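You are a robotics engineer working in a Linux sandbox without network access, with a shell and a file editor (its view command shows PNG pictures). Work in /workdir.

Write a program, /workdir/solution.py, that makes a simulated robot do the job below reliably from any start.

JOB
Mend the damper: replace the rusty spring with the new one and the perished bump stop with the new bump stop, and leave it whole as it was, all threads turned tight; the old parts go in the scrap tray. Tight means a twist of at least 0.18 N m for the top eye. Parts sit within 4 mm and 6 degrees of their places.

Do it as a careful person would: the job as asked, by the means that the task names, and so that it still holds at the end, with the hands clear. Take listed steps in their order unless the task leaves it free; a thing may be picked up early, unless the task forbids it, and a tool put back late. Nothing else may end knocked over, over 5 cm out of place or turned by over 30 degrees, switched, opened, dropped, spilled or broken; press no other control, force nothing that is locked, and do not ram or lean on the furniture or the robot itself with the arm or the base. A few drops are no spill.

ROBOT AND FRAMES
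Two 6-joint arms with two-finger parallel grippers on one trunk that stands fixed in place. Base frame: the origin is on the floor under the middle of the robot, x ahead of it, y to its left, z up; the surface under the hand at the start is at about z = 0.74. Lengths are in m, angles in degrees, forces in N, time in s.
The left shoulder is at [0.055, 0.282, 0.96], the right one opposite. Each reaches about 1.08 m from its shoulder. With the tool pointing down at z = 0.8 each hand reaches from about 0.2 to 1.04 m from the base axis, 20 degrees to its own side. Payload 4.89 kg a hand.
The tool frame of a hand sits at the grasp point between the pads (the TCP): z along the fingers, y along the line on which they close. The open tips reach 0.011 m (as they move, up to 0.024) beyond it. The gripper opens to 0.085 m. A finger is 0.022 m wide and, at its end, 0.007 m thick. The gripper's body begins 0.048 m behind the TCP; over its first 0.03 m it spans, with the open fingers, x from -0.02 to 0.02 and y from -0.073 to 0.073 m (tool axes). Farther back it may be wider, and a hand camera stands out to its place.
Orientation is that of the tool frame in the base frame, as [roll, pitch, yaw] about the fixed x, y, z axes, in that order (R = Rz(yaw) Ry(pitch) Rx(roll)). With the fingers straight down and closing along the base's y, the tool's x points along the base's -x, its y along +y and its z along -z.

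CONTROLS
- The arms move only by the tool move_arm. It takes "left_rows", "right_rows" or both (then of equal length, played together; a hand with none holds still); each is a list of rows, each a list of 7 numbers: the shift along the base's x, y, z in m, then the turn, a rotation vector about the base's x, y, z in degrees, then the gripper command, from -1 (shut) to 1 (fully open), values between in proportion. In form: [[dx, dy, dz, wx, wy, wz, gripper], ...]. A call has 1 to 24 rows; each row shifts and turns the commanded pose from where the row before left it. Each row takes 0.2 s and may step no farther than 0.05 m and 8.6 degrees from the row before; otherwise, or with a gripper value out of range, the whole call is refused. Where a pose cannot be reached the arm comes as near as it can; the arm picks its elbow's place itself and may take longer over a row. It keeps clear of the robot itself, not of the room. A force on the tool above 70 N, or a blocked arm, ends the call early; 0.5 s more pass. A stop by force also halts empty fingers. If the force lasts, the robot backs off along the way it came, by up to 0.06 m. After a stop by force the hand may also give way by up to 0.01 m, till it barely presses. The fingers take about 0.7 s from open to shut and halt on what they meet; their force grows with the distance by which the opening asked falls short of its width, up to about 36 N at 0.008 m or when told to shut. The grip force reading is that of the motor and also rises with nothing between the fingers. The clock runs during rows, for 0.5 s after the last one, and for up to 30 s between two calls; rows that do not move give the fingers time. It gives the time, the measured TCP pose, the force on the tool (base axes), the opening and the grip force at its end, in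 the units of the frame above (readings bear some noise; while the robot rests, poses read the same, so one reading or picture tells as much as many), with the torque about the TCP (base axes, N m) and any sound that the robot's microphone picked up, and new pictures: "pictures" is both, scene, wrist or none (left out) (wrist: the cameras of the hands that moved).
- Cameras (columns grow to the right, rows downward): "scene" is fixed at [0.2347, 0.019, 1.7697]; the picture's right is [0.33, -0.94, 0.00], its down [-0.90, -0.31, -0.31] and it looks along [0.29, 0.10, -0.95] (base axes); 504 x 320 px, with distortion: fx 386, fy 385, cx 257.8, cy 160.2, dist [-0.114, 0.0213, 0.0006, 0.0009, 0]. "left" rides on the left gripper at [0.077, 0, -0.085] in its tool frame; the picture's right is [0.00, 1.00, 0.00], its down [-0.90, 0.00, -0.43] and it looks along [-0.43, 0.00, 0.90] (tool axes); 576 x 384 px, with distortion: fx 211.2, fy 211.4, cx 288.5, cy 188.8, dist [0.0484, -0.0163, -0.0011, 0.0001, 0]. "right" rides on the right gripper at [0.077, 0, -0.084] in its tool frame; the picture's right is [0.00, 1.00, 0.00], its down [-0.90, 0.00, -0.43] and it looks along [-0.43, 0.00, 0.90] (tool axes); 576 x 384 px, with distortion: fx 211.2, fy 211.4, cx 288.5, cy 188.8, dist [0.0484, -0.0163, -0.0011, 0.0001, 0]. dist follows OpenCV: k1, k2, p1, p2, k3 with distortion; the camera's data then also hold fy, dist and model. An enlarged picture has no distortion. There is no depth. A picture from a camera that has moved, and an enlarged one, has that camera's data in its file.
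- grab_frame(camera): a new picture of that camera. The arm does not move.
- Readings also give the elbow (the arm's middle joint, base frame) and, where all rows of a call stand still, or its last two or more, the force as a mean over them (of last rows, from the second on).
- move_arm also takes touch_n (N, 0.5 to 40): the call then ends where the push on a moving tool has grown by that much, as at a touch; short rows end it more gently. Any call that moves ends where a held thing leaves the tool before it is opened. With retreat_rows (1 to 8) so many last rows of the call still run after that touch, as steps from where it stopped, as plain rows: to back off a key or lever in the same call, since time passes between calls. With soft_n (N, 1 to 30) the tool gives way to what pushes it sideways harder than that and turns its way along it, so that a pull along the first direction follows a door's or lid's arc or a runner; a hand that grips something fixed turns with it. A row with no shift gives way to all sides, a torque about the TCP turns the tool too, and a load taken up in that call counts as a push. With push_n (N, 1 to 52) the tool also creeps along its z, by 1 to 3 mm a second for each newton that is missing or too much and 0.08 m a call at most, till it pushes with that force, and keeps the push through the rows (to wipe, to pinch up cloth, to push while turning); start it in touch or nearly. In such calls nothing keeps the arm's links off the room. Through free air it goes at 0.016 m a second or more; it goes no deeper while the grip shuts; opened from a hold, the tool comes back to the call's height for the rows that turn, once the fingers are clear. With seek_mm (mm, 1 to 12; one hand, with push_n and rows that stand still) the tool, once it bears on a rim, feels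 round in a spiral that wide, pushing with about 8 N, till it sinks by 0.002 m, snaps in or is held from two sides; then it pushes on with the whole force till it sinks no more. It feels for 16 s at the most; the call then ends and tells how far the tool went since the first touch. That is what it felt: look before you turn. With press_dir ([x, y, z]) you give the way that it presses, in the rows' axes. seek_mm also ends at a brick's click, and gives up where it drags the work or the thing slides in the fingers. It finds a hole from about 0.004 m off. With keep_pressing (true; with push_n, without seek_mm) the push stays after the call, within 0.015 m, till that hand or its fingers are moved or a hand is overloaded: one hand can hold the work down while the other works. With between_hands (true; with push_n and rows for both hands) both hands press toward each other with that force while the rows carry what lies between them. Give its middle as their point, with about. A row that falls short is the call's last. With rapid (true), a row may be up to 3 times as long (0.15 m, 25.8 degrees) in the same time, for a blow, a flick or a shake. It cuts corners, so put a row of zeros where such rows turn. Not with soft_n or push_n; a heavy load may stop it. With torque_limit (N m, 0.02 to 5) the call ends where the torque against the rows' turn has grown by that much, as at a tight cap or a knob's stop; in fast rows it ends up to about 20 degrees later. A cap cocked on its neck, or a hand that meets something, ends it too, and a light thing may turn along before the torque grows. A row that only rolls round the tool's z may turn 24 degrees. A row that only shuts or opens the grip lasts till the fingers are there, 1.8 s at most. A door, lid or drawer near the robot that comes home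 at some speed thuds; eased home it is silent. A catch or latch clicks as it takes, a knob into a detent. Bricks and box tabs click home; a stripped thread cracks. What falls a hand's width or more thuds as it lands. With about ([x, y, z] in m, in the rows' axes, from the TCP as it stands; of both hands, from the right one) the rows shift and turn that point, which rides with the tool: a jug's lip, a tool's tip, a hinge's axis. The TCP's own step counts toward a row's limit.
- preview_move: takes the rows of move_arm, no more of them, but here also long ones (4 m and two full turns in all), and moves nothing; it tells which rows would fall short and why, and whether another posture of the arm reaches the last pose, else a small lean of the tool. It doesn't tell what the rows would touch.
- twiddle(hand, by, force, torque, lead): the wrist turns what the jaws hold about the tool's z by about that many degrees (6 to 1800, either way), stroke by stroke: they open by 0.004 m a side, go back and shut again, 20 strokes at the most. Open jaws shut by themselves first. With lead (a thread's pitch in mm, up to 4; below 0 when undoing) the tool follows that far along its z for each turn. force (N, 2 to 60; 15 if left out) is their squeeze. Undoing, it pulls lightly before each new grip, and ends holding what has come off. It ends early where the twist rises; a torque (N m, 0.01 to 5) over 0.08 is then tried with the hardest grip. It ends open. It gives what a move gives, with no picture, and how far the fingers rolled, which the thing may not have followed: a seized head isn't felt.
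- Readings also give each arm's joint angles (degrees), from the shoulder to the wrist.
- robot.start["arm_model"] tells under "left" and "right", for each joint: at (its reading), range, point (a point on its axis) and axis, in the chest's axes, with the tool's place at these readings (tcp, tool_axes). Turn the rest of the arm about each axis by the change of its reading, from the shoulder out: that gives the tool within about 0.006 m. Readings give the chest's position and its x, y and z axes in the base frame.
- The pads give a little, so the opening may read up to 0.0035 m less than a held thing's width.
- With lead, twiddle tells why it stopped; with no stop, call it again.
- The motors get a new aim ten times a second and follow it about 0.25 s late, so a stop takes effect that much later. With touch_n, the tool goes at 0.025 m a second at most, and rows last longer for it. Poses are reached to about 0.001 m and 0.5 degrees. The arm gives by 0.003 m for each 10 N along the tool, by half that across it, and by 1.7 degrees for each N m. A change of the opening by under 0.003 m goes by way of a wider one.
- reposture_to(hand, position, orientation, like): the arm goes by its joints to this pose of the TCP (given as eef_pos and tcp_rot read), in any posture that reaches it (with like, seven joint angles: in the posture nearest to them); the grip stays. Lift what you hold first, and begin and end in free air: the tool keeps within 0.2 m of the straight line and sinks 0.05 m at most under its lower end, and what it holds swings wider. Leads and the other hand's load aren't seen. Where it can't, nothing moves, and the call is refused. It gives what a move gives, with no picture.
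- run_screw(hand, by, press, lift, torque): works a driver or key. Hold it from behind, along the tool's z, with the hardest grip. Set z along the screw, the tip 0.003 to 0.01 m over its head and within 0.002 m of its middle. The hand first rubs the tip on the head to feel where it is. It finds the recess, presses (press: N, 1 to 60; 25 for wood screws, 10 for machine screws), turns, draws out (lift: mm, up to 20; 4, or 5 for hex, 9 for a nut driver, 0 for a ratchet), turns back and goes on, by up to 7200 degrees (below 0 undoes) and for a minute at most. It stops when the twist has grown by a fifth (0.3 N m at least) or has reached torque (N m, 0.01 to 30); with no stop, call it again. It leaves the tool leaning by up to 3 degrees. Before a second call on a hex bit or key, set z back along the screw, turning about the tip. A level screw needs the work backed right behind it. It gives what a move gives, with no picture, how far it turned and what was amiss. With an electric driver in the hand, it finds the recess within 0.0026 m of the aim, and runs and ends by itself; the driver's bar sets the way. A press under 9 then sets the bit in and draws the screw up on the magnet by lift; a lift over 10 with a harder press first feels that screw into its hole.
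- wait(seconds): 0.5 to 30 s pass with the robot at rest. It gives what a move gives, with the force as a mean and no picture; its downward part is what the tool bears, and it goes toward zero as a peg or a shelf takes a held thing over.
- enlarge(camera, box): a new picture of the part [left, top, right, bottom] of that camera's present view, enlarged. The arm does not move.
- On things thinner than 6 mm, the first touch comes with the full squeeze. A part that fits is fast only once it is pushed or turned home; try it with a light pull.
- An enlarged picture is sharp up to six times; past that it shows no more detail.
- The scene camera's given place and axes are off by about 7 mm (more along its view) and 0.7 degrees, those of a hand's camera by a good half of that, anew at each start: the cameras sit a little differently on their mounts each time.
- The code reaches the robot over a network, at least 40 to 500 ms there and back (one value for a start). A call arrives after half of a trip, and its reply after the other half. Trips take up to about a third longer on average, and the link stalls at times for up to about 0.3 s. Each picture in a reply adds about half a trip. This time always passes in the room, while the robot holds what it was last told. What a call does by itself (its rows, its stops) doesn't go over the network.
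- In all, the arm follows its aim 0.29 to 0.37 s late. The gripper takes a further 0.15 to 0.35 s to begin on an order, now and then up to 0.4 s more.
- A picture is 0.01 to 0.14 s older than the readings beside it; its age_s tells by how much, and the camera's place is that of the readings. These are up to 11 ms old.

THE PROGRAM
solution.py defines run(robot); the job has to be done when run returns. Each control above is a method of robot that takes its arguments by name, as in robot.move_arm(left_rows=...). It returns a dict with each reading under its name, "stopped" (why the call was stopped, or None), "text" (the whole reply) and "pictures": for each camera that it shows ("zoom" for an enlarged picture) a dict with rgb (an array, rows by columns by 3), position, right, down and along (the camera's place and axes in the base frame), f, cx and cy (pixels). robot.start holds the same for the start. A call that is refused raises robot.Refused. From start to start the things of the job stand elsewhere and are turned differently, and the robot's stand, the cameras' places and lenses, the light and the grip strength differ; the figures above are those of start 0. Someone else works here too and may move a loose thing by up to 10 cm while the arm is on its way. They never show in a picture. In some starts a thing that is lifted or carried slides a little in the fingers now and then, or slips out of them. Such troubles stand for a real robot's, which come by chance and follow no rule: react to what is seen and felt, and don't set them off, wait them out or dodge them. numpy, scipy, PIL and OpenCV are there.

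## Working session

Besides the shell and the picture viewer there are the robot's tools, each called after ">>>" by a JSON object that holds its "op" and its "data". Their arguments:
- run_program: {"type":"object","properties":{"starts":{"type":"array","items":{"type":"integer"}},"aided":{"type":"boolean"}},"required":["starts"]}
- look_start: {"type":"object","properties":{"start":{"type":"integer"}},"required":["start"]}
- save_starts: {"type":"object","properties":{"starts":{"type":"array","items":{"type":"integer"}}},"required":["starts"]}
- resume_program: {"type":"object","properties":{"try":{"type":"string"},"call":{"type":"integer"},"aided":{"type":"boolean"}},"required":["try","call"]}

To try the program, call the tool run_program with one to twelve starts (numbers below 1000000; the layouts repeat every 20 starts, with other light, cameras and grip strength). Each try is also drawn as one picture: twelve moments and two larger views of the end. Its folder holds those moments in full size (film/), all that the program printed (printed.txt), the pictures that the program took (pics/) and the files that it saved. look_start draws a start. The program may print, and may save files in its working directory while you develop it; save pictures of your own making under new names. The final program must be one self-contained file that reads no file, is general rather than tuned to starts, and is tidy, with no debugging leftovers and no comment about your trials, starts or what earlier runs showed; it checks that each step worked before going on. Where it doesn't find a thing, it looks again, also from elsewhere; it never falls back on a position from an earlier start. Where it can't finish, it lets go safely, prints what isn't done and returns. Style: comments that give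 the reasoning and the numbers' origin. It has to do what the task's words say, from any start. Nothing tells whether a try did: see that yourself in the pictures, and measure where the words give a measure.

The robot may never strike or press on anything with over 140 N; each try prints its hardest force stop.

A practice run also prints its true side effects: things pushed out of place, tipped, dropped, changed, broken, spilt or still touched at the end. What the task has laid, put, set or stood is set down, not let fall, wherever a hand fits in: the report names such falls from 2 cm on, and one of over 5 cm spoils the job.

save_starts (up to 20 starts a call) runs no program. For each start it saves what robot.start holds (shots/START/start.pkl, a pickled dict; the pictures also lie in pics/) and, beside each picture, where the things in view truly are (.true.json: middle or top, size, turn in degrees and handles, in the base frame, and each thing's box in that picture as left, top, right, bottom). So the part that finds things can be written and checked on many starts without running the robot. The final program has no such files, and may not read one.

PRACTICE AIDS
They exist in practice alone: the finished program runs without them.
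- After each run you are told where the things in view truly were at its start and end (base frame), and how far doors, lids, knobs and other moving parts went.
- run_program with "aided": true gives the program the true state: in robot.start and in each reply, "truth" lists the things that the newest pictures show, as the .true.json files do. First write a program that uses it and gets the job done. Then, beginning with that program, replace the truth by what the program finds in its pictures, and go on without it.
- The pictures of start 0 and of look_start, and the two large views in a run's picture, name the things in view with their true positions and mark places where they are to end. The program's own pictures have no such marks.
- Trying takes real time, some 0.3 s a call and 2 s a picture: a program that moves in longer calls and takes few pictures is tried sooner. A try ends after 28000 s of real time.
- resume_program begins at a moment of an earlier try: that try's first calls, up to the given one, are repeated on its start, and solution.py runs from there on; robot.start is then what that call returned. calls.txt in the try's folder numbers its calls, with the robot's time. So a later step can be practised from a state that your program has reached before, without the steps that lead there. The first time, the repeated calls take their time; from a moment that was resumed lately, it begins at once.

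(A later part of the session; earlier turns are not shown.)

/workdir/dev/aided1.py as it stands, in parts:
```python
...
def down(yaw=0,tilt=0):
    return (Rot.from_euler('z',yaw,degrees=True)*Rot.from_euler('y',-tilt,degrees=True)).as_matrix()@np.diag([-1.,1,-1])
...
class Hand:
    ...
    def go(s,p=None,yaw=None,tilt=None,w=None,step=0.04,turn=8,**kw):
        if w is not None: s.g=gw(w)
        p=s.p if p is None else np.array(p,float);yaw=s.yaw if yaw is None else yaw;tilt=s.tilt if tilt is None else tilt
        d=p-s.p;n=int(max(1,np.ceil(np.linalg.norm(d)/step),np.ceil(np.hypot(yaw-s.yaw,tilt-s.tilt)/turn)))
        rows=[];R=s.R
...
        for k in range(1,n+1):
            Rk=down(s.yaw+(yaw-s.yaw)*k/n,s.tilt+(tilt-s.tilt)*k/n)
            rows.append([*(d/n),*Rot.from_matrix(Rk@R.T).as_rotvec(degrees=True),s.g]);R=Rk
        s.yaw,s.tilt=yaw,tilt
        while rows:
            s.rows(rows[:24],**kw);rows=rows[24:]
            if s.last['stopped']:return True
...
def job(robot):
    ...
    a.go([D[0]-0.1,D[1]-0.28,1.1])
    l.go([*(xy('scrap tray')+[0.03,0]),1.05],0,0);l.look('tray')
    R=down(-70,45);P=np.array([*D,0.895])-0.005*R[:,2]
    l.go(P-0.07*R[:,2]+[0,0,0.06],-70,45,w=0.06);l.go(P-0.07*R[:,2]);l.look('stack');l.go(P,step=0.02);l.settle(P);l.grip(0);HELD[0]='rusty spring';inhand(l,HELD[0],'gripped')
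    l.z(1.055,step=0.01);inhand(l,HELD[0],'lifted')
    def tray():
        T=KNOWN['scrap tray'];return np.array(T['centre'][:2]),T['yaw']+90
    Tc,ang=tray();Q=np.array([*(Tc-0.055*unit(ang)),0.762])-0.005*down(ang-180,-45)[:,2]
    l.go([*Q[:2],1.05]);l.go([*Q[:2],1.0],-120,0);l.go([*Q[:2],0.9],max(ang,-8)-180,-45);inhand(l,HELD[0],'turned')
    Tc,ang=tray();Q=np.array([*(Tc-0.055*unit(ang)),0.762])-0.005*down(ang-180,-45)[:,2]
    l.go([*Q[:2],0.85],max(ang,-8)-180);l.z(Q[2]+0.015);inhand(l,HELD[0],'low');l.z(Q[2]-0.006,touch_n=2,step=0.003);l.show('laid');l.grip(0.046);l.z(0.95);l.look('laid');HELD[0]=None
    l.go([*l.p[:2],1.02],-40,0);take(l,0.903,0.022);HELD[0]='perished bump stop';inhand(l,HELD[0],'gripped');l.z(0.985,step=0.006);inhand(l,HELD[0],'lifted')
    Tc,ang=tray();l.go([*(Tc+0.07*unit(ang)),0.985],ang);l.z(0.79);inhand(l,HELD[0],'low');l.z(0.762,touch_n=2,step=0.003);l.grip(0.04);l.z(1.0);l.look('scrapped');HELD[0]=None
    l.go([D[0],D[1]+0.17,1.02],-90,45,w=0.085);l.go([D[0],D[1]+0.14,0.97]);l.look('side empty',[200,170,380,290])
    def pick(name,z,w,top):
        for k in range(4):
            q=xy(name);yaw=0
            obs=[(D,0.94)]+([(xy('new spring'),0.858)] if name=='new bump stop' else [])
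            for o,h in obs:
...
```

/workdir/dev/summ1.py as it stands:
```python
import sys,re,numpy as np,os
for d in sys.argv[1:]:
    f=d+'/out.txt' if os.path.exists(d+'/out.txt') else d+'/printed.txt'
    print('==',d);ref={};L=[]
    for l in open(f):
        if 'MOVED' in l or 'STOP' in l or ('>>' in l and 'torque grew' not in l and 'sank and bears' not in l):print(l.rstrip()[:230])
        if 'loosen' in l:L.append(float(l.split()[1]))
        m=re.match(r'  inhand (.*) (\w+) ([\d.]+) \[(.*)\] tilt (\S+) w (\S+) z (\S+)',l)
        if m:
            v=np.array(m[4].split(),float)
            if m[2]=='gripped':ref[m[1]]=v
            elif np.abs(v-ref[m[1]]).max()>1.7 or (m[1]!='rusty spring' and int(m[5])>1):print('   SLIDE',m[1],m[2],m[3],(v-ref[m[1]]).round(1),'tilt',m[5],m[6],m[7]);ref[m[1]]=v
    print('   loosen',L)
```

>>> {"op": "run_program", "data": {"starts": [0,3,6,7,8,9,10,11], "aided": true}}

```text
start 0: the program ran to its end; ended at 542 s after 419 calls; force stops 0; side effects: none; picture: runs/014_start0/film.png
truly, at the start (base frame, m): new bump stop middle [0.585, -0.142, 0.75], turned -4.0 degrees; new spring middle [0.49, 0.062, 0.799], turned 68.0 degrees; blue shroud middle [0.555, 0.085, 0.893], turned -90.0 degrees; top eye middle [0.555, 0.085, 0.952], turned -90.0 degrees; rusty spring middle [0.555, 0.085, 0.861], turned -90.0 degrees; scrap top [0.546, 0.274, 0.744], turned -52.0 degrees; scrap tray middle [0.546, 0.274, 0.755], turned -52.0 degrees; rubber bush middle [0.475, -0.255, 0.751], turned -90.0 degrees; rubber bush middle [0.533, -0.255, 0.751], turned -90.0 degrees; plug cap middle [0.555, 0.45, 0.764], turned -90.0 degrees
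truly, at the end (base frame, m): new spring middle [0.555, 0.085, 0.861], turned 46.0 degrees; spring guide middle [0.555, 0.085, 0.92], turned -88.0 degrees; blue shroud middle [0.556, 0.085, 0.893], turned -90.0 degrees; top eye middle [0.555, 0.085, 0.952], turned 98.0 degrees; rusty spring middle [0.53, 0.262, 0.761], turned 128.0 degrees; perished bump stop middle [0.601, 0.316, 0.754], turned -12.0 degrees; scrap top [0.546, 0.274, 0.744], turned -52.0 degrees; scrap tray middle [0.546, 0.274, 0.755], turned -52.0 degrees; damper leaflet middle [0.826, 0.193, 0.873], turned -86.0 degrees; plug cap middle [0.555, 0.45, 0.764], turned -90.0 degrees; head nut middle [0.49, 0.44, 0.749], turned -90.0 degrees; reed valve middle [0.635, 0.485, 0.771], turned -90.0 degrees; head nut middle [0.49, 0.49, 0.749], turned -90.0 degrees; hollow dowel middle [0.555, 0.515, 0.748], turned -90.0 degrees; spark plug middle [0.635, 0.555, 0.794], turned -90.0 degrees; head nut middle [0.49, 0.54, 0.749], turned -90.0 degrees

start 3: the program ran to its end; ended at 520 s after 400 calls; force stops 0; side effects: none; picture: runs/014_start3/film.png
truly, at the start (base frame, m): new bump stop middle [0.72, -0.17, 0.75], turned 72.0 degrees; new spring middle [0.657, -0.217, 0.799], turned 131.0 degrees; blue shroud middle [0.605, -0.115, 0.893], turned -90.0 degrees; top eye middle [0.605, -0.115, 0.952], turned -90.0 degrees; rusty spring middle [0.605, -0.115, 0.861], turned -90.0 degrees; scrap top [0.593, 0.078, 0.744], turned -66.0 degrees
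truly, at the end (base frame, m): new bump stop middle [0.605, -0.114, 0.885], turned -151.0 degrees; new spring middle [0.605, -0.115, 0.861], turned 15.0 degrees; blue shroud middle [0.605, -0.116, 0.893], turned -87.0 degrees; top eye middle [0.605, -0.115, 0.952], turned 101.0 degrees; rusty spring middle [0.575, 0.069, 0.761], turned 114.0 degrees; perished bump stop middle [0.656, 0.106, 0.754], turned -26.0 degrees; scrap top [0.593, 0.078, 0.744], turned -66.0 degrees; scrap tray middle [0.593, 0.078, 0.755], turned -66.0 degrees; plug cap middle [0.605, 0.25, 0.764], turned -90.0 degrees; damper leaflet middle [0.872, -0.076, 0.873], turned -91.0 degrees; head nut middle [0.54, 0.24, 0.749], turned -90.0 degrees; reed valve middle [0.685, 0.285, 0.771], turned -90.0 degrees; head nut middle [0.54, 0.29, 0.749], turned -90.0 degrees; hollow dowel middle [0.605, 0.315, 0.748], turned -90.0 degrees; spark plug middle [0.685, 0.355, 0.794], turned -90.0 degrees; head nut middle [0.54, 0.34, 0.749], turned -90.0 degrees

start 6: the program ran to its end; ended at 622 s after 387 calls; force stops 0; side effects: none; picture: runs/014_start6/film.png
truly, at the start (base frame, m): new bump stop middle [0.701, 0.041, 0.75], turned 10.0 degrees; new spring middle [0.687, -0.239, 0.799], turned -157.0 degrees; blue shroud middle [0.605, -0.015, 0.893], turned -90.0 degrees; top eye middle [0.605, -0.015, 0.952], turned -90.0 degrees; rusty spring middle [0.605, -0.015, 0.861], turned -90.0 degrees; scrap top [0.533, 0.132, 0.744], turned -68.0 degrees
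truly, at the end (base frame, m): new bump stop middle [0.605, -0.015, 0.885], turned 150.0 degrees; new spring middle [0.606, -0.016, 0.861], turned -146.0 degrees; spring guide middle [0.606, -0.015, 0.92], turned -85.0 degrees; blue shroud middle [0.606, -0.014, 0.893], turned -89.0 degrees; top eye middle [0.605, -0.015, 0.952], turned -80.0 degrees; rusty spring middle [0.516, 0.127, 0.761], turned 112.0 degrees; perished bump stop middle [0.598, 0.158, 0.754], turned -28.0 degrees; scrap top [0.533, 0.132, 0.744], turned -68.0 degrees; scrap tray middle [0.533, 0.132, 0.755], turned -68.0 degrees; plug cap middle [0.605, 0.35, 0.764], turned -90.0 degrees; head nut middle [0.54, 0.34, 0.749], turned -90.0 degrees; reed valve middle [0.685, 0.385, 0.771], turned -90.0 degrees; damper leaflet middle [0.897, 0.009, 0.873], turned -88.0 degrees; head nut middle [0.54, 0.39, 0.749], turned -90.0 degrees; hollow dowel middle [0.605, 0.415, 0.748], turned -90.0 degrees; spark plug middle [0.685, 0.455, 0.794], turned -90.0 degrees

start 7: the program ran to its end; ended at 569 s after 425 calls; force stops 0; side effects: none; picture: runs/014_start7/film.png
truly, at the start (base frame, m): new bump stop middle [0.768, -0.043, 0.75], turned 10.0 degrees; new spring middle [0.589, -0.116, 0.799], turned -20.0 degrees; blue shroud middle [0.655, -0.015, 0.893], turned -90.0 degrees; top eye middle [0.655, -0.015, 0.952], turned -90.0 degrees; rusty spring middle [0.655, -0.015, 0.861], turned -90.0 degrees; scrap top [0.61, 0.143, 0.744], turned -86.0 degrees
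truly, at the end (base frame, m): new bump stop middle [0.655, -0.015, 0.885], turned -156.0 degrees; new spring middle [0.656, -0.014, 0.861], turned -71.0 degrees; spring guide middle [0.656, -0.014, 0.921], turned -84.0 degrees; blue shroud middle [0.656, -0.015, 0.893], turned -86.0 degrees; top eye middle [0.71, -0.276, 0.753], turned 16.0 degrees; rusty spring middle [0.589, 0.141, 0.761], turned 94.0 degrees; perished bump stop middle [0.679, 0.147, 0.754], turned -46.0 degrees; scrap top [0.61, 0.143, 0.744], turned -86.0 degrees; scrap tray middle [0.61, 0.143, 0.755], turned -86.0 degrees; damper leaflet middle [0.908, 0.091, 0.873], turned -91.0 degrees; plug cap middle [0.655, 0.35, 0.764], turned -90.0 degrees; head nut middle [0.59, 0.34, 0.749], turned -90.0 degrees; reed valve middle [0.735, 0.385, 0.771], turned -90.0 degrees; head nut middle [0.59, 0.39, 0.749], turned -90.0 degrees; hollow dowel middle [0.655, 0.415, 0.748], turned -90.0 degrees; spark plug middle [0.735, 0.455, 0.794], turned -90.0 degrees

start 8: the program ran to its end; ended at 606 s after 423 calls; force stops 0; side effects: none; picture: runs/014_start8/film.png
truly, at the start (base frame, m): new bump stop middle [0.612, -0.147, 0.75], turned -156.0 degrees; new spring middle [0.712, -0.162, 0.799], turned -157.0 degrees; blue shroud middle [0.605, -0.015, 0.893], turned -90.0 degrees; top eye middle [0.605, -0.015, 0.952], turned -90.0 degrees; rusty spring middle [0.605, -0.015, 0.861], turned -90.0 degrees; scrap top [0.525, 0.174, 0.744], turned -85.0 degrees
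truly, at the end (base frame, m): new bump stop middle [0.605, -0.015, 0.885], turned -149.0 degrees; new spring middle [0.606, -0.014, 0.861], turned -160.0 degrees; spring guide middle [0.605, -0.015, 0.92], turned -81.0 degrees; blue shroud middle [0.606, -0.014, 0.893], turned -88.0 degrees; top eye middle [0.605, -0.015, 0.952], turned 93.0 degrees; rusty spring middle [0.503, 0.17, 0.761], turned 95.0 degrees; perished bump stop middle [0.594, 0.181, 0.754], turned -45.0 degrees; scrap top [0.525, 0.174, 0.744], turned -85.0 degrees; scrap tray middle [0.525, 0.174, 0.755], turned -85.0 degrees; plug cap middle [0.605, 0.35, 0.764], turned -90.0 degrees; head nut middle [0.54, 0.34, 0.749], turned -90.0 degrees; reed valve middle [0.685, 0.385, 0.771], turned -90.0 degrees; damper leaflet middle [0.861, -0.074, 0.873], turned -89.0 degrees; head nut middle [0.54, 0.39, 0.749], turned -90.0 degrees; hollow dowel middle [0.605, 0.415, 0.748], turned -90.0 degrees; spark plug middle [0.685, 0.455, 0.794], turned -90.0 degrees

start 9: the program crashed; ended at 254 s after 173 calls; force stops 0; side effects: none; picture: runs/014_start9/film.png
truly, at the start (base frame, m): new bump stop middle [0.46, 0.003, 0.75], turned 163.0 degrees; new spring middle [0.403, -0.022, 0.799], turned 20.0 degrees; blue shroud middle [0.555, 0.035, 0.893], turned -90.0 degrees; top eye middle [0.555, 0.035, 0.952], turned -90.0 degrees; rusty spring middle [0.555, 0.035, 0.861], turned -90.0 degrees; scrap top [0.532, 0.179, 0.744], turned -107.0 degrees; scrap tray middle [0.532, 0.179, 0.755], turned -107.0 degrees; plug cap middle [0.555, 0.4, 0.764], turned -90.0 degrees; head nut middle [0.49, 0.39, 0.749], turned -90.0 degrees
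truly, at the end (base frame, m): new bump stop middle [0.46, 0.003, 0.75], turned 163.0 degrees; new spring middle [0.403, -0.022, 0.799], turned 20.0 degrees; spring guide middle [0.465, -0.125, 0.748], turned -86.0 degrees; blue shroud middle [0.635, -0.076, 0.779], turned -86.0 degrees; top eye middle [0.555, -0.105, 0.761], turned 0.0 degrees; rusty spring middle [0.513, 0.19, 0.761], turned 82.0 degrees; perished bump stop middle [0.555, 0.035, 0.885], turned -90.0 degrees; scrap top [0.532, 0.179, 0.744], turned -107.0 degrees; scrap tray middle [0.532, 0.179, 0.755], turned -107.0 degrees; head nut middle [0.49, 0.39, 0.749], turned -90.0 degrees; plug cap middle [0.555, 0.4, 0.764], turned -90.0 degrees; reed valve middle [0.635, 0.435, 0.771], turned -90.0 degrees; rubber bush middle [0.475, -0.305, 0.751], turned -90.0 degrees; rubber bush middle [0.533, -0.305, 0.751], turned -90.0 degrees; rubber bush middle [0.475, -0.365, 0.751], turned -90.0 degrees; rubber bush middle [0.533, -0.365, 0.751], turned -90.0 degrees
Traceback (most recent call last):
  File "solution.py", line 158, in run
    try: job(robot)
         ~~~^^^^^^^
  File "solution.py", line 113, in job
    l.go([*Q[:2],0.85],ang-180);l.z(Q[2]+0.015);inhand(l,HELD[0],'low');l.z(Q[2]-0.006,touch_n=2,step=0.003);l.show('laid');l.grip(0.046);l.z(0.95);l.look('laid');HELD[0]=None
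                                                                                                                                          ~~~^^^^^^
  File "solution.py", line 42, in z
    def z(s,z,**kw): return s.go([*s.p[:2],z],**kw)
                            ~~~~^^^^^^^^^^^^^^^^^^^
  File "solution.py", line 34, in go
    s.rows(rows[:24],**kw);rows=rows[24:]
    ~~~~~~^^^^^^^^^^^^^^^^
  File "solution.py", line 16, in rows
    s.last=s.r.move_arm(**{s.h+'_rows':[[float(v) for v in r] for r in rows]},**kw)
           ~~~~~~~~~~~~^^^^^^^^^^^^^^^^^^^^^^^^^^^^^^^^^^^^^^^^^^^^^^^^^^^^^^^^^^^^
Refused: row 1 steps farther than a row can; nothing moved

start 10: the program ran to its end; ended at 555 s after 382 calls; force stops 0; side effects: none; picture: runs/014_start10/film.png
truly, at the start (base frame, m): new bump stop middle [0.541, -0.071, 0.75], turned -85.0 degrees; new spring middle [0.646, -0.207, 0.799], turned -30.0 degrees; blue shroud middle [0.655, -0.115, 0.893], turned -90.0 degrees; top eye middle [0.655, -0.115, 0.952], turned -90.0 degrees; rusty spring middle [0.655, -0.115, 0.861], turned -90.0 degrees; scrap top [0.66, 0.082, 0.744], turned -83.0 degrees
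truly, at the end (base frame, m): new spring middle [0.655, -0.115, 0.861], turned -108.0 degrees; spring guide middle [0.655, -0.115, 0.92], turned -86.0 degrees; blue shroud middle [0.656, -0.115, 0.893], turned -88.0 degrees; top eye middle [0.655, -0.115, 0.952], turned -76.0 degrees; rusty spring middle [0.638, 0.078, 0.761], turned 97.0 degrees; perished bump stop middle [0.729, 0.092, 0.754], turned -60.0 degrees; scrap top [0.661, 0.082, 0.744], turned -83.0 degrees; scrap tray middle [0.661, 0.082, 0.755], turned -83.0 degrees; plug cap middle [0.655, 0.25, 0.764], turned -90.0 degrees; head nut middle [0.59, 0.24, 0.749], turned -90.0 degrees; damper leaflet middle [0.943, -0.066, 0.873], turned -87.0 degrees; reed valve middle [0.735, 0.285, 0.771], turned -90.0 degrees; head nut middle [0.59, 0.29, 0.749], turned -90.0 degrees; hollow dowel middle [0.655, 0.315, 0.748], turned -90.0 degrees; spark plug middle [0.735, 0.355, 0.794], turned -90.0 degrees; head nut middle [0.59, 0.34, 0.749], turned -90.0 degrees

start 11: the program ran to its end; ended at 517 s after 383 calls; force stops 0; side effects: none; picture: runs/014_start11/film.png
truly, at the start (base frame, m): new bump stop middle [0.466, -0.17, 0.75], turned -140.0 degrees; new spring middle [0.524, -0.181, 0.799], turned 179.0 degrees; blue shroud middle [0.605, -0.115, 0.893], turned -90.0 degrees; top eye middle [0.605, -0.115, 0.952], turned -90.0 degrees; rusty spring middle [0.605, -0.115, 0.861], turned -90.0 degrees; scrap top [0.52, 0.057, 0.744], turned -84.0 degrees
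truly, at the end (base frame, m): new bump stop middle [0.605, -0.115, 0.885], turned -128.0 degrees; new spring middle [0.606, -0.115, 0.861], turned 142.0 degrees; spring guide middle [0.606, -0.115, 0.92], turned -82.0 degrees; blue shroud middle [0.606, -0.115, 0.893], turned -87.0 degrees; top eye middle [0.605, -0.115, 0.952], turned 106.0 degrees; rusty spring middle [0.501, 0.055, 0.761], turned 95.0 degrees; perished bump stop middle [0.589, 0.064, 0.754], turned -45.0 degrees; scrap top [0.52, 0.057, 0.744], turned -84.0 degrees; scrap tray middle [0.52, 0.057, 0.755], turned -84.0 degrees; plug cap middle [0.605, 0.25, 0.764], turned -90.0 degrees; damper leaflet middle [0.882, -0.027, 0.873], turned -96.0 degrees; head nut middle [0.54, 0.24, 0.749], turned -90.0 degrees; reed valve middle [0.685, 0.285, 0.771], turned -90.0 degrees; head nut middle [0.54, 0.29, 0.749], turned -90.0 degrees; hollow dowel middle [0.605, 0.315, 0.748], turned -90.0 degrees; spark plug middle [0.685, 0.355, 0.794], turned -90.0 degrees
```

```bash
cd /workdir; python3 dev/summ1.py runs/014_*
```

```text
== runs/014_start0
  MOVED near new bump stop new bump stop [0.585, -0.142, 0.75] [0.592, -0.166, 0.75] -4.0 2
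  MOVED near zoom new bump stop new bump stop [0.592, -0.166, 0.75] [0.595, -0.179, 0.75] -4.0 0
  MOVED high new bump stop new bump stop [0.595, -0.179, 0.75] [0.601, -0.201, 0.75] -6.0 0
  >> 357.3 the right tool went since the first touch: [0.0, -0.0006, -0.0006]
   loosen [-0.25, -0.28, -0.23, -0.16, -0.1, -0.09]
== runs/014_start10
   SLIDE perished bump stop lifted 254.9 [ 1.  -0.4  6.7] tilt 0 0.0202 0.986
   SLIDE perished bump stop low 259.1 [-0.3  0.8  2.9] tilt 1 0.0202 0.7899
   SLIDE new bump stop over 291.1 [-0.3 -0.2 -2.4] tilt 0 0.0205 0.9746
   loosen [-0.34, -0.28, -0.23, -0.18, -0.16, -0.11]
== runs/014_start11
   SLIDE new bump stop lifted 271.7 [ 0.1 -0.5  0.8] tilt 3 0.0222 0.8075
   SLIDE new bump stop over 277.1 [-0.4 -0.3  0.3] tilt 3 0.0222 0.9738
   SLIDE new bump stop put 288.1 [ 0.3  0.2 -1. ] tilt 4 0.0222 0.9068
  >> 336.5 the right tool went since the first touch: [0.0001, -0.0014, -0.0005]
   loosen [-0.32, -0.25, -0.22, -0.15, -0.12, -0.11]
== runs/014_start3
   loosen [-0.3, -0.27, -0.21, -0.16, -0.14, -0.09]
== runs/014_start6
  >> 394.0 the right tool went since the first touch: [0.0015, -0.0029, -0.0004]
   SLIDE new spring put 395.3 [ 2.5 -0.9 -0.1] tilt 0 0.034 0.9124
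   loosen [-0.35, -0.27, -0.26, -0.15, -0.12, -0.06]
== runs/014_start7
  >> 338.8 the right tool went since the first touch: [-0.0021, -0.0002, -0.0007]
  MOVED near top eye top eye [0.714, -0.146, 0.761] [0.656, -0.125, 0.763] -178.0 31
  MOVED near zoom top eye top eye [0.656, -0.125, 0.763] [0.64, -0.119, 0.754] -137.0 81
  MOVED high top eye top eye [0.64, -0.119, 0.754] [0.637, -0.124, 0.753] 160.0 86
   SLIDE top eye lifted 422.2 [-0.1  0.1 -0.2] tilt 86 0.018 0.816
   SLIDE top eye over 430.8 [ 0.4 -0.3  0.2] tilt 86 0.018 0.9822
   SLIDE top eye put 434.5 [-0.1  0.6  0.4] tilt 86 0.018 0.9706
  >> 442.1 heard: thud
   loosen [-0.35, -0.3, -0.22, -0.2, -0.06, -0.07]
== runs/014_start8
   loosen [-0.33, -0.25, -0.22, -0.17, -0.12, -0.09]
== runs/014_start9
  >> 246.7 left hand out of reach, approached as far as the arm can: row 11 (row 11: joint 6 at its end (1 is at the shoulder); short by 0.003 m and 3.0 degrees)
   loosen [-0.34, -0.26, -0.2, -0.13, -0.09, -0.09]
```

```bash
cd /workdir
python3 - <<'E'
s=open('/workdir/dev/aided1.py').read()
s=s.replace("        rows=[];R=s.R\n","        rows=[];R=s.R\n        e=Rot.from_matrix(down(s.yaw,s.tilt)@R.T).as_rotvec(degrees=True)\n        if np.linalg.norm(e)>0.55:\n            m=int(np.ceil(np.linalg.norm(e)/8));rows=[[0,0,0,*(e/m),s.g]]*m;R=down(s.yaw,s.tilt)\n")
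s=s.replace("l.go([*Q[:2],0.9],ang-180,-45)","l.go([*Q[:2],0.9],max(ang,-8)-180,-45)").replace("l.go([*Q[:2],0.85],ang-180)","l.go([*Q[:2],0.85],max(ang,-8)-180)")
open('/workdir/dev/aided1.py','w').write(s)
E
cp dev/aided1.py solution.py; grep -n "bump stop" runs/014_start10/out.txt | cut -c1-150
```

```text
29:  inhand perished bump stop gripped 250.8 [-0.5  0.1 18.3] tilt 0 w 0.0219 z 0.9033
30:  inhand perished bump stop lifted 254.9 [ 0.5 -0.3 25. ] tilt 0 w 0.0202 z 0.986
31:  inhand perished bump stop low 259.1 [ 0.2  0.5 27.9] tilt 1 w 0.0202 z 0.7899
32:  inhand new bump stop gripped 282.9 [-0.  -0.1 18. ] tilt 0 w 0.0205 z 0.768
33:  inhand new bump stop lifted 284.8 [-0.1  0.4 17.4] tilt 0 w 0.0205 z 0.8084
34:  inhand new bump stop over 291.1 [-0.3 -0.3 15.6] tilt 0 w 0.0205 z 0.9746
39:  inhand new bump stop put 305.5 [-0.3  0.4 15.6] tilt 0 w 0.0205 z 0.9006
```

>>> {"op": "run_program", "data": {"starts": [12,13,14,15,16,17,18,19,29,30,27], "aided": true}}

```text
start 12: the program crashed; ended at 282 s after 209 calls; force stops 0; side effects: none; picture: runs/015_start12/film.png
truly, at the start (base frame, m): new bump stop middle [0.743, -0.043, 0.75], turned -98.0 degrees; new spring middle [0.471, -0.123, 0.799], turned -50.0 degrees; blue shroud middle [0.605, -0.065, 0.893], turned -90.0 degrees; top eye middle [0.605, -0.065, 0.952], turned -90.0 degrees; rusty spring middle [0.605, -0.065, 0.861], turned -90.0 degrees; scrap top [0.673, 0.088, 0.744], turned -115.0 degrees
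truly, at the end (base frame, m): new bump stop middle [0.744, -0.04, 0.75], turned -101.0 degrees; new spring middle [0.471, -0.123, 0.799], turned -50.0 degrees; spring guide middle [0.515, -0.235, 0.748], turned -86.0 degrees; blue shroud middle [0.685, -0.175, 0.779], turned -87.0 degrees; top eye middle [0.606, -0.205, 0.761], turned 180.0 degrees; rusty spring middle [0.657, 0.067, 0.761], turned 73.0 degrees; perished bump stop middle [0.741, 0.048, 0.754], turned -77.0 degrees; scrap top [0.677, 0.079, 0.744], turned -114.0 degrees; scrap tray middle [0.677, 0.079, 0.755], turned -114.0 degrees; plug cap middle [0.605, 0.3, 0.764], turned -90.0 degrees; head nut middle [0.54, 0.29, 0.749], turned -90.0 degrees; reed valve middle [0.685, 0.335, 0.771], turned -90.0 degrees; damper leaflet middle [0.924, -0.09, 0.873], turned -90.0 degrees; head nut middle [0.54, 0.34, 0.749], turned -90.0 degrees; hollow dowel middle [0.605, 0.365, 0.748], turned -90.0 degrees; spark plug middle [0.685, 0.405, 0.794], turned -90.0 degrees
Traceback (most recent call last):
  File "solution.py", line 161, in run
    try: job(robot)
         ~~~^^^^^^^
  File "solution.py", line 145, in job
    pick('new bump stop',0.768,0.022,0.76);put('new bump stop',0.975,0.903,0.022)
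                                           ~~~^^^^^^^^^^^^^^^^^^^^^^^^^^^^^^^^^^^
  File "solution.py", line 140, in put
    a.settle([*(D-off+err),z0])
    ~~~~~~~~^^^^^^^^^^^^^^^^^^^
  File "solution.py", line 43, in settle
    s.rows([[*(0.7*e),0,0,0,s.g]])
    ~~~~~~^^^^^^^^^^^^^^^^^^^^^^^^
  File "solution.py", line 16, in rows
    s.last=s.r.move_arm(**{s.h+'_rows':[[float(v) for v in r] for r in rows]},**kw)
           ~~~~~~~~~~~~^^^^^^^^^^^^^^^^^^^^^^^^^^^^^^^^^^^^^^^^^^^^^^^^^^^^^^^^^^^^
Refused: row 1 steps farther than a row can; nothing moved

start 13: the program ran to its end; ended at 613 s after 398 calls; force stops 0; side effects: none; picture: runs/015_start13/film.png
truly, at the start (base frame, m): new bump stop middle [0.656, -0.171, 0.75], turned -24.0 degrees; new spring middle [0.592, 0.069, 0.799], turned -126.0 degrees; blue shroud middle [0.655, 0.035, 0.893], turned -90.0 degrees; top eye middle [0.655, 0.035, 0.952], turned -90.0 degrees; rusty spring middle [0.655, 0.035, 0.861], turned -90.0 degrees; scrap top [0.691, 0.2, 0.744], turned -67.0 degrees
truly, at the end (base frame, m): new spring middle [0.656, 0.035, 0.861], turned -107.0 degrees; blue shroud middle [0.656, 0.035, 0.893], turned -88.0 degrees; top eye middle [0.655, 0.035, 0.952], turned -82.0 degrees; rusty spring middle [0.672, 0.194, 0.761], turned 113.0 degrees; perished bump stop middle [0.756, 0.225, 0.754], turned -28.0 degrees; scrap top [0.691, 0.2, 0.744], turned -67.0 degrees; scrap tray middle [0.691, 0.2, 0.755], turned -67.0 degrees; plug cap middle [0.655, 0.4, 0.764], turned -90.0 degrees; head nut middle [0.59, 0.39, 0.749], turned -90.0 degrees; reed valve middle [0.735, 0.435, 0.771], turned -90.0 degrees; head nut middle [0.59, 0.44, 0.749],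 turned -90.0 degrees; hollow dowel middle [0.655, 0.465, 0.748], turned -90.0 degrees; damper leaflet middle [0.954, -0.018, 0.873], turned -98.0 degrees; spark plug middle [0.735, 0.505, 0.794], turned -90.0 degrees; head nut middle [0.59, 0.49, 0.749], turned -90.0 degrees; hollow dowel middle [0.655, 0.525, 0.748], turned -90.0 degrees

start 14: the program ran to its end; ended at 583 s after 411 calls; force stops 0; side effects: none; picture: runs/015_start14/film.png
truly, at the start (base frame, m): new bump stop middle [0.669, -0.076, 0.75], turned 108.0 degrees; new spring middle [0.613, 0.007, 0.799], turned -96.0 degrees; blue shroud middle [0.555, 0.035, 0.893], turned -90.0 degrees; top eye middle [0.555, 0.035, 0.952], turned -90.0 degrees; rusty spring middle [0.555, 0.035, 0.861], turned -90.0 degrees; scrap top [0.555, 0.21, 0.744], turned -71.0 degrees; rubber bush middle [0.533, -0.305, 0.751], turned -90.0 degrees; rubber bush middle [0.475, -0.305, 0.751], turned -90.0 degrees; wheel bearing middle [0.595, -0.3, 0.745], turned -90.0 degrees; spacer tube middle [0.595, -0.365, 0.757], turned -90.0 degrees; rubber bush middle [0.533, -0.365, 0.751], turned -90.0 degrees; rubber bush middle [0.475, -0.365, 0.751], turned -90.0 degrees
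truly, at the end (base frame, m): new bump stop middle [0.555, 0.035, 0.885], turned -20.0 degrees; new spring middle [0.556, 0.035, 0.861], turned 107.0 degrees; blue shroud middle [0.555, 0.034, 0.893], turned -79.0 degrees; top eye middle [0.555, 0.035, 0.952], turned -109.0 degrees; rusty spring middle [0.556, 0.209, 0.761], turned 109.0 degrees; perished bump stop middle [0.621, 0.233, 0.757], turned -51.0 degrees; scrap top [0.555, 0.21, 0.744], turned -71.0 degrees; scrap tray middle [0.555, 0.21, 0.755], turned -71.0 degrees; plug cap middle [0.555, 0.4, 0.764], turned -90.0 degrees; head nut middle [0.49, 0.39, 0.749], turned -90.0 degrees; reed valve middle [0.635, 0.435, 0.771], turned -90.0 degrees; head nut middle [0.49, 0.44, 0.749], turned -90.0 degrees; damper leaflet middle [0.86, 0.05, 0.873], turned -94.0 degrees; hollow dowel middle [0.555, 0.465, 0.748], turned -90.0 degrees; spark plug middle [0.635, 0.505, 0.794], turned -90.0 degrees; head nut middle [0.49, 0.49, 0.749], turned -90.0 degrees

start 15: the program ran to its end; ended at 229 s after 174 calls; force stops 1, the hardest at 70 N; side effects: none; picture: runs/015_start15/film.png
truly, at the start (base frame, m): new bump stop middle [0.487, -0.165, 0.75], turned 89.0 degrees; new spring middle [0.505, -0.073, 0.799], turned -135.0 degrees; blue shroud middle [0.555, 0.035, 0.893], turned -90.0 degrees; top eye middle [0.555, 0.035, 0.952], turned -90.0 degrees; rusty spring middle [0.555, 0.035, 0.861], turned -90.0 degrees; scrap top [0.537, 0.244, 0.744], turned -112.0 degrees; scrap tray middle [0.537, 0.244, 0.755], turned -112.0 degrees; plug cap middle [0.555, 0.4, 0.764], turned -90.0 degrees; head nut middle [0.49, 0.39, 0.749], turned -90.0 degrees
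truly, at the end (base frame, m): new bump stop middle [0.487, -0.165, 0.75], turned 89.0 degrees; new spring middle [0.505, -0.073, 0.799], turned -135.0 degrees; spring guide middle [0.384, -0.065, 0.748], turned -85.0 degrees; blue shroud middle [0.635, -0.086, 0.779], turned -85.0 degrees; top eye middle [0.415, 0.026, 0.761], turned 180.0 degrees; rusty spring middle [0.525, 0.27, 0.761], turned 91.0 degrees; perished bump stop middle [0.555, 0.035, 0.885], turned -90.0 degrees; scrap top [0.54, 0.25, 0.744], turned -110.0 degrees; scrap tray middle [0.54, 0.25, 0.755], turned -110.0 degrees; damper leaflet middle [0.841, 0.018, 0.873], turned -91.0 degrees; plug cap middle [0.555, 0.4, 0.764], turned -90.0 degrees; rubber bush middle [0.475, -0.305, 0.751], turned -90.0 degrees; rubber bush middle [0.533, -0.305, 0.751], turned -90.0 degrees; rubber bush middle [0.475, -0.365, 0.751], turned -90.0 degrees; wheel bearing middle [0.595, -0.3, 0.745], turned -90.0 degrees; rubber bush middle [0.533, -0.365, 0.751], turned -90.0 degrees

start 16: the program ran to its end; ended at 419 s after 268 calls; force stops 1, the hardest at 71 N; side effects: none; picture: runs/015_start16/film.png
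truly, at the start (base frame, m): new bump stop middle [0.571, -0.181, 0.75], turned -117.0 degrees; new spring middle [0.652, -0.042, 0.799], turned 147.0 degrees; blue shroud middle [0.555, 0.035, 0.893], turned -90.0 degrees; top eye middle [0.555, 0.035, 0.952], turned -90.0 degrees; rusty spring middle [0.555, 0.035, 0.861], turned -90.0 degrees; scrap top [0.441, 0.191, 0.744], turned -84.0 degrees
truly, at the end (base frame, m): new bump stop middle [0.555, 0.035, 0.885], turned -112.0 degrees; new spring middle [0.555, 0.034, 0.861], turned 1.0 degrees; spring guide middle [0.455, -0.131, 0.748], turned -87.0 degrees; blue shroud middle [0.455, -0.052, 0.779], turned -85.0 degrees; top eye middle [0.413, 0.024, 0.761], turned 180.0 degrees; rusty spring middle [0.441, 0.19, 0.761], turned 95.0 degrees; perished bump stop middle [0.512, 0.198, 0.754], turned -45.0 degrees; scrap top [0.441, 0.191, 0.744], turned -84.0 degrees; rubber bush middle [0.475, -0.305, 0.751], turned -90.0 degrees; rubber bush middle [0.533, -0.305, 0.751], turned -90.0 degrees; wheel bearing middle [0.595, -0.3, 0.745], turned -90.0 degrees; rubber bush middle [0.475, -0.365, 0.751], turned -90.0 degrees; rubber bush middle [0.533, -0.365, 0.751], turned -90.0 degrees; scrap tray middle [0.441, 0.191, 0.755], turned -84.0 degrees; spacer tube middle [0.595, -0.365, 0.757], turned -90.0 degrees; plug cap middle [0.555, 0.4, 0.764], turned -90.0 degrees

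start 17: the program ran to its end; ended at 663 s after 400 calls; force stops 0; side effects: none; picture: runs/015_start17/film.png
truly, at the start (base frame, m): new bump stop middle [0.47, -0.048, 0.75], turned 40.0 degrees; new spring middle [0.562, -0.17, 0.799], turned -179.0 degrees; blue shroud middle [0.555, -0.065, 0.893], turned -90.0 degrees; top eye middle [0.555, -0.065, 0.952], turned -90.0 degrees; rusty spring middle [0.555, -0.065, 0.861], turned -90.0 degrees; scrap top [0.506, 0.113, 0.744], turned -108.0 degrees
truly, at the end (base frame, m): new bump stop middle [0.555, -0.065, 0.885], turned 52.0 degrees; new spring middle [0.554, -0.065, 0.861], turned 87.0 degrees; spring guide middle [0.554, -0.065, 0.92], turned -70.0 degrees; blue shroud middle [0.555, -0.066, 0.893], turned -85.0 degrees; top eye middle [0.555, -0.065, 0.952], turned 101.0 degrees; rusty spring middle [0.488, 0.125, 0.761], turned 82.0 degrees; perished bump stop middle [0.572, 0.091, 0.754], turned -88.0 degrees; scrap top [0.506, 0.113, 0.744], turned -108.0 degrees; scrap tray middle [0.506, 0.113, 0.755], turned -108.0 degrees; damper leaflet middle [0.806, 0.01, 0.873], turned -94.0 degrees; plug cap middle [0.555, 0.3, 0.764], turned -90.0 degrees; head nut middle [0.49, 0.29, 0.749], turned -90.0 degrees; reed valve middle [0.635, 0.335, 0.771], turned -90.0 degrees; head nut middle [0.49, 0.34, 0.749], turned -90.0 degrees; hollow dowel middle [0.555, 0.365, 0.748], turned -90.0 degrees; spark plug middle [0.635, 0.405, 0.794], turned -90.0 degrees

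start 18: the program ran to its end; ended at 235 s after 166 calls; force stops 1, the hardest at 70 N; side effects: none; picture: runs/015_start18/film.png
truly, at the start (base frame, m): new bump stop middle [0.564, -0.141, 0.75], turned -89.0 degrees; new spring middle [0.666, -0.159, 0.799], turned -153.0 degrees; blue shroud middle [0.605, -0.015, 0.893], turned -90.0 degrees; top eye middle [0.605, -0.015, 0.952], turned -90.0 degrees; rusty spring middle [0.605, -0.015, 0.861], turned -90.0 degrees; scrap top [0.586, 0.187, 0.744], turned -110.0 degrees; rubber bush middle [0.525, -0.355, 0.751], turned -90.0 degrees
truly, at the end (base frame, m): new bump stop middle [0.564, -0.141, 0.75], turned -89.0 degrees; new spring middle [0.666, -0.159, 0.799], turned -153.0 degrees; spring guide middle [0.495, -0.205, 0.748], turned -88.0 degrees; blue shroud middle [0.476, -0.115, 0.779], turned -88.0 degrees; top eye middle [0.465, -0.025, 0.761], turned -180.0 degrees; rusty spring middle [0.568, 0.213, 0.761], turned 98.0 degrees; perished bump stop middle [0.605, -0.015, 0.885], turned -90.0 degrees; scrap top [0.587, 0.196, 0.744], turned -107.0 degrees; scrap tray middle [0.587, 0.196, 0.755], turned -107.0 degrees; damper leaflet middle [0.85, -0.062, 0.873], turned -91.0 degrees; head nut middle [0.54, 0.34, 0.749], turned -90.0 degrees; plug cap middle [0.605, 0.35, 0.764], turned -90.0 degrees; rubber bush middle [0.525, -0.355, 0.751], turned -90.0 degrees; rubber bush middle [0.583, -0.355, 0.751], turned -90.0 degrees; rubber bush middle [0.525, -0.415, 0.751], turned -90.0 degrees; rubber bush middle [0.583, -0.415, 0.751], turned -90.0 degrees

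start 19: the program ran to its end; ended at 532 s after 396 calls; force stops 0; side effects: none; picture: runs/015_start19/film.png
truly, at the start (base frame, m): new bump stop middle [0.446, -0.145, 0.75], turned -47.0 degrees; new spring middle [0.605, -0.132, 0.799], turned -26.0 degrees; blue shroud middle [0.605, -0.015, 0.893], turned -90.0 degrees; top eye middle [0.605, -0.015, 0.952], turned -90.0 degrees; rusty spring middle [0.605, -0.015, 0.861], turned -90.0 degrees; scrap top [0.637, 0.14, 0.744], turned -80.0 degrees
truly, at the end (base frame, m): new spring middle [0.604, -0.015, 0.861], turned -114.0 degrees; spring guide middle [0.604, -0.015, 0.92], turned -83.0 degrees; blue shroud middle [0.605, -0.014, 0.893], turned -88.0 degrees; top eye middle [0.605, -0.015, 0.952], turned -77.0 degrees; rusty spring middle [0.613, 0.137, 0.761], turned 100.0 degrees; perished bump stop middle [0.707, 0.153, 0.754], turned -41.0 degrees; scrap top [0.637, 0.14, 0.744], turned -80.0 degrees; scrap tray middle [0.637, 0.14, 0.755], turned -80.0 degrees; plug cap middle [0.605, 0.35, 0.764], turned -90.0 degrees; head nut middle [0.54, 0.34, 0.749], turned -90.0 degrees; reed valve middle [0.685, 0.385, 0.771], turned -90.0 degrees; head nut middle [0.54, 0.39, 0.749], turned -90.0 degrees; damper leaflet middle [0.878, -0.066, 0.873], turned -89.0 degrees; hollow dowel middle [0.605, 0.415, 0.748], turned -90.0 degrees; spark plug middle [0.685, 0.455, 0.794], turned -90.0 degrees; head nut middle [0.54, 0.44, 0.749], turned -90.0 degrees

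start 29: the program ran to its end; ended at 241 s after 168 calls; force stops 1, the hardest at 70 N; side effects: none; picture: runs/015_start29/film.png
truly, at the start (base frame, m): new bump stop middle [0.46, 0.003, 0.75], turned 163.0 degrees; new spring middle [0.403, -0.022, 0.799], turned 20.0 degrees; blue shroud middle [0.555, 0.035, 0.893], turned -90.0 degrees; top eye middle [0.555, 0.035, 0.952], turned -90.0 degrees; rusty spring middle [0.555, 0.035, 0.861], turned -90.0 degrees; scrap top [0.532, 0.179, 0.744], turned -107.0 degrees
truly, at the end (base frame, m): new bump stop middle [0.46, 0.003, 0.75], turned 163.0 degrees; new spring middle [0.403, -0.022, 0.799], turned 20.0 degrees; spring guide middle [0.465, -0.125, 0.748], turned -86.0 degrees; blue shroud middle [0.635, -0.074, 0.779], turned -86.0 degrees; top eye middle [0.555, -0.105, 0.761], turned 180.0 degrees; rusty spring middle [0.513, 0.191, 0.761], turned 82.0 degrees; perished bump stop middle [0.555, 0.035, 0.885], turned -90.0 degrees; scrap top [0.532, 0.179, 0.744], turned -107.0 degrees; scrap tray middle [0.532, 0.179, 0.755], turned -107.0 degrees; damper leaflet middle [0.836, 0.053, 0.873], turned -81.0 degrees; rubber bush middle [0.475, -0.305, 0.751], turned -90.0 degrees; rubber bush middle [0.533, -0.305, 0.751], turned -90.0 degrees; plug cap middle [0.555, 0.4, 0.764], turned -90.0 degrees; rubber bush middle [0.475, -0.365, 0.751], turned -90.0 degrees; wheel bearing middle [0.595, -0.3, 0.745], turned -90.0 degrees; rubber bush middle [0.533, -0.365, 0.751], turned -90.0 degrees

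start 30: the program ran to its end; ended at 660 s after 397 calls; force stops 0; side effects: none; picture: runs/015_start30/film.png
truly, at the start (base frame, m): new bump stop middle [0.541, -0.071, 0.75], turned -85.0 degrees; new spring middle [0.646, -0.207, 0.799], turned -30.0 degrees; blue shroud middle [0.655, -0.115, 0.893], turned -90.0 degrees; top eye middle [0.655, -0.115, 0.952], turned -90.0 degrees; rusty spring middle [0.655, -0.115, 0.861], turned -90.0 degrees; scrap top [0.66, 0.082, 0.744], turned -83.0 degrees
truly, at the end (base frame, m): new spring middle [0.655, -0.115, 0.861], turned -109.0 degrees; spring guide middle [0.655, -0.115, 0.92], turned -84.0 degrees; blue shroud middle [0.656, -0.115, 0.893], turned -85.0 degrees; top eye middle [0.655, -0.115, 0.952], turned -82.0 degrees; rusty spring middle [0.64, 0.08, 0.761], turned 96.0 degrees; perished bump stop middle [0.729, 0.091, 0.754], turned -43.0 degrees; scrap top [0.66, 0.082, 0.744], turned -83.0 degrees; scrap tray middle [0.66, 0.082, 0.755], turned -83.0 degrees; plug cap middle [0.655, 0.25, 0.764], turned -90.0 degrees; head nut middle [0.59, 0.24, 0.749], turned -90.0 degrees; damper leaflet middle [0.943, -0.066, 0.873], turned -87.0 degrees; reed valve middle [0.735, 0.285, 0.771], turned -90.0 degrees; head nut middle [0.59, 0.29, 0.749], turned -90.0 degrees; hollow dowel middle [0.655, 0.315, 0.748], turned -90.0 degrees; spark plug middle [0.735, 0.355, 0.794], turned -90.0 degrees; head nut middle [0.59, 0.34, 0.749], turned -90.0 degrees

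start 27: the program ran to its end; ended at 544 s after 398 calls; force stops 0; side effects: none; picture: runs/015_start27/film.png
truly, at the start (base frame, m): new bump stop middle [0.768, -0.043, 0.75], turned 10.0 degrees; new spring middle [0.589, -0.116, 0.799], turned -21.0 degrees; blue shroud middle [0.655, -0.015, 0.893], turned -90.0 degrees; top eye middle [0.655, -0.015, 0.952], turned -90.0 degrees; rusty spring middle [0.655, -0.015, 0.861], turned -90.0 degrees; scrap top [0.61, 0.143, 0.744], turned -86.0 degrees
truly, at the end (base frame, m): new bump stop middle [0.655, -0.015, 0.885], turned -157.0 degrees; new spring middle [0.655, -0.016, 0.861], turned -74.0 degrees; spring guide middle [0.656, -0.015, 0.92], turned -81.0 degrees; blue shroud middle [0.656, -0.016, 0.893], turned -88.0 degrees; top eye middle [0.655, -0.015, 0.952], turned 87.0 degrees; rusty spring middle [0.589, 0.142, 0.761], turned 94.0 degrees; perished bump stop middle [0.68, 0.148, 0.754], turned -46.0 degrees; scrap top [0.61, 0.143, 0.744], turned -86.0 degrees; scrap tray middle [0.61, 0.143, 0.755], turned -86.0 degrees; damper leaflet middle [0.908, 0.09, 0.873], turned -91.0 degrees; plug cap middle [0.655, 0.35, 0.764], turned -90.0 degrees; head nut middle [0.59, 0.34, 0.749], turned -90.0 degrees; reed valve middle [0.735, 0.385, 0.771], turned -90.0 degrees; head nut middle [0.59, 0.39, 0.749], turned -90.0 degrees; hollow dowel middle [0.655, 0.415, 0.748], turned -90.0 degrees; spark plug middle [0.735, 0.455, 0.794], turned -90.0 degrees
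```

```bash
cd /workdir; python3 dev/summ1.py runs/015_* | grep -v 'loosen\|since the first'
```

```text
== runs/015_start12
  MOVED held new bump stop gripped rusty spring [0.658, 0.107, 0.761] [0.657, 0.067, 0.761] 73.0 90
  MOVED held new bump stop gripped perished bump stop [0.738, 0.058, 0.754] [0.741, 0.048, 0.754] -77.0 0
  MOVED held new bump stop gripped scrap tray [0.674, 0.087, 0.755] [0.677, 0.079, 0.755] -114.0 0
   SLIDE new bump stop lifted 276.2 [-0.8  0.1 42.1] tilt 0 0.0267 0.8101
   SLIDE new bump stop over 281.6 [-139.3   21.8  165.2] tilt 0 0.0267 0.9757
== runs/015_start13
   SLIDE new spring put 373.4 [-2.9 -0.4 -0.3] tilt 1 0.0346 0.912
== runs/015_start14
   SLIDE rusty spring lifted 220.6 [19.2 -0.3 16.9] tilt 0 0.0356 1.057
   SLIDE rusty spring turned 227.7 [-4.3  0.1  4.4] tilt 83 0.0356 0.9024
   SLIDE perished bump stop low 257.0 [-1.5  0.3  1.1] tilt 36 0.0203 0.7989
== runs/015_start15
  >> 210.2 left hand out of reach, approached as far as the arm can: row 10 (row 10: joint 6 at its end (1 is at the shoulder); short by 0.004 m and 4.0 degrees)
  >> 217.0 left hand out of reach, approached as far as the arm can: row 1 (row 1: joint 6 at its end (1 is at the shoulder); short by 0.001 m and 5.0 degrees)
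  MOVED laid scrap tray [0.538, 0.245, 0.755] [0.54, 0.249, 0.755] -111.0 0
  >> 223.9 stops so far: 1, the hardest at 70 N | stopped in row 7 (left hand): the force on the tool passed its limit at 70 N (the readings are from after the stop); the commanded pose is now the measured one
STOP stopped in row 7 (left hand): the force on the tool passed its limit at 70 N (the readings are from after the stop); the commanded pose is now the measured one [None]
== runs/015_start16
   SLIDE rusty spring lifted 234.5 [16.8  0.2 17. ] tilt 0 0.0358 1.054
   SLIDE rusty spring turned 242.5 [-2.7  0.6  1.7] tilt 86 0.0358 0.8987
  MOVED near spring guide spring guide [0.535, -0.105, 0.748] [0.457, -0.13, 0.748] -87.0 0
  MOVED near spring guide blue shroud [0.455, -0.065, 0.779] [0.456, -0.06, 0.779] -86.0 0
  >> 412.1 stops so far: 1, the hardest at 71 N | stopped in row 1 (right hand): the force on the tool passed its limit at 71 N (the readings are from after the stop); the commanded pose is now the measured one
STOP stopped in row 1 (right hand): the force on the tool passed its limit at 71 N (the readings are from after the stop); the commanded pose is now the measured one [None]
  MOVED after stop blue shroud [0.456, -0.06, 0.779] [0.455, -0.052, 0.779] -85.0 0
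== runs/015_start17
   SLIDE perished bump stop low 315.4 [-0.8 -0.6  1.2] tilt 5 0.0215 0.7915
  MOVED near blue shroud blue shroud [0.455, -0.235, 0.779] [0.416, -0.276, 0.779] -84.0 0
== runs/015_start18
  >> 214.7 left hand out of reach, approached as far as the arm can: row 11 (row 11: joint 6 at its end (1 is at the shoulder); short by 0.004 m and 3.0 degrees)
  >> 222.6 left hand out of reach, approached as far as the arm can: row 1 (row 1: joint 6 at its end (1 is at the shoulder); short by 0.001 m and 3.0 degrees)
  >> 229.5 stops so far: 1, the hardest at 70 N | stopped in row 6 (left hand): the force on the tool passed its limit at 70 N (the readings are from after the stop); the commanded pose is now the measured one
STOP stopped in row 6 (left hand): the force on the tool passed its limit at 70 N (the readings are from after the stop); the commanded pose is now the measured one [None]
  MOVED after stop rusty spring [0.569, 0.205, 0.761] [0.568, 0.213, 0.761] 98.0 90
  MOVED after stop scrap tray [0.586, 0.187, 0.755] [0.587, 0.196, 0.755] -107.0 0
== runs/015_start19
== runs/015_start27
== runs/015_start29
  >> 227.4 left hand out of reach, approached as far as the arm can: row 2 (row 2: joint 6 at its end (1 is at the shoulder); short by 0.025 m and 1.0 degrees)
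  >> 234.4 stops so far: 1, the hardest at 70 N | stopped in row 5 (left hand): the force on the tool passed its limit at 70 N (the readings are from after the stop); the commanded pose is now the measured one
STOP stopped in row 5 (left hand): the force on the tool passed its limit at 70 N (the readings are from after the stop); the commanded pose is now the measured one [None]
== runs/015_start30
  MOVED at top eye top eye [0.525, -0.176, 0.761] [0.52, -0.097, 0.761] -172.0 0
```

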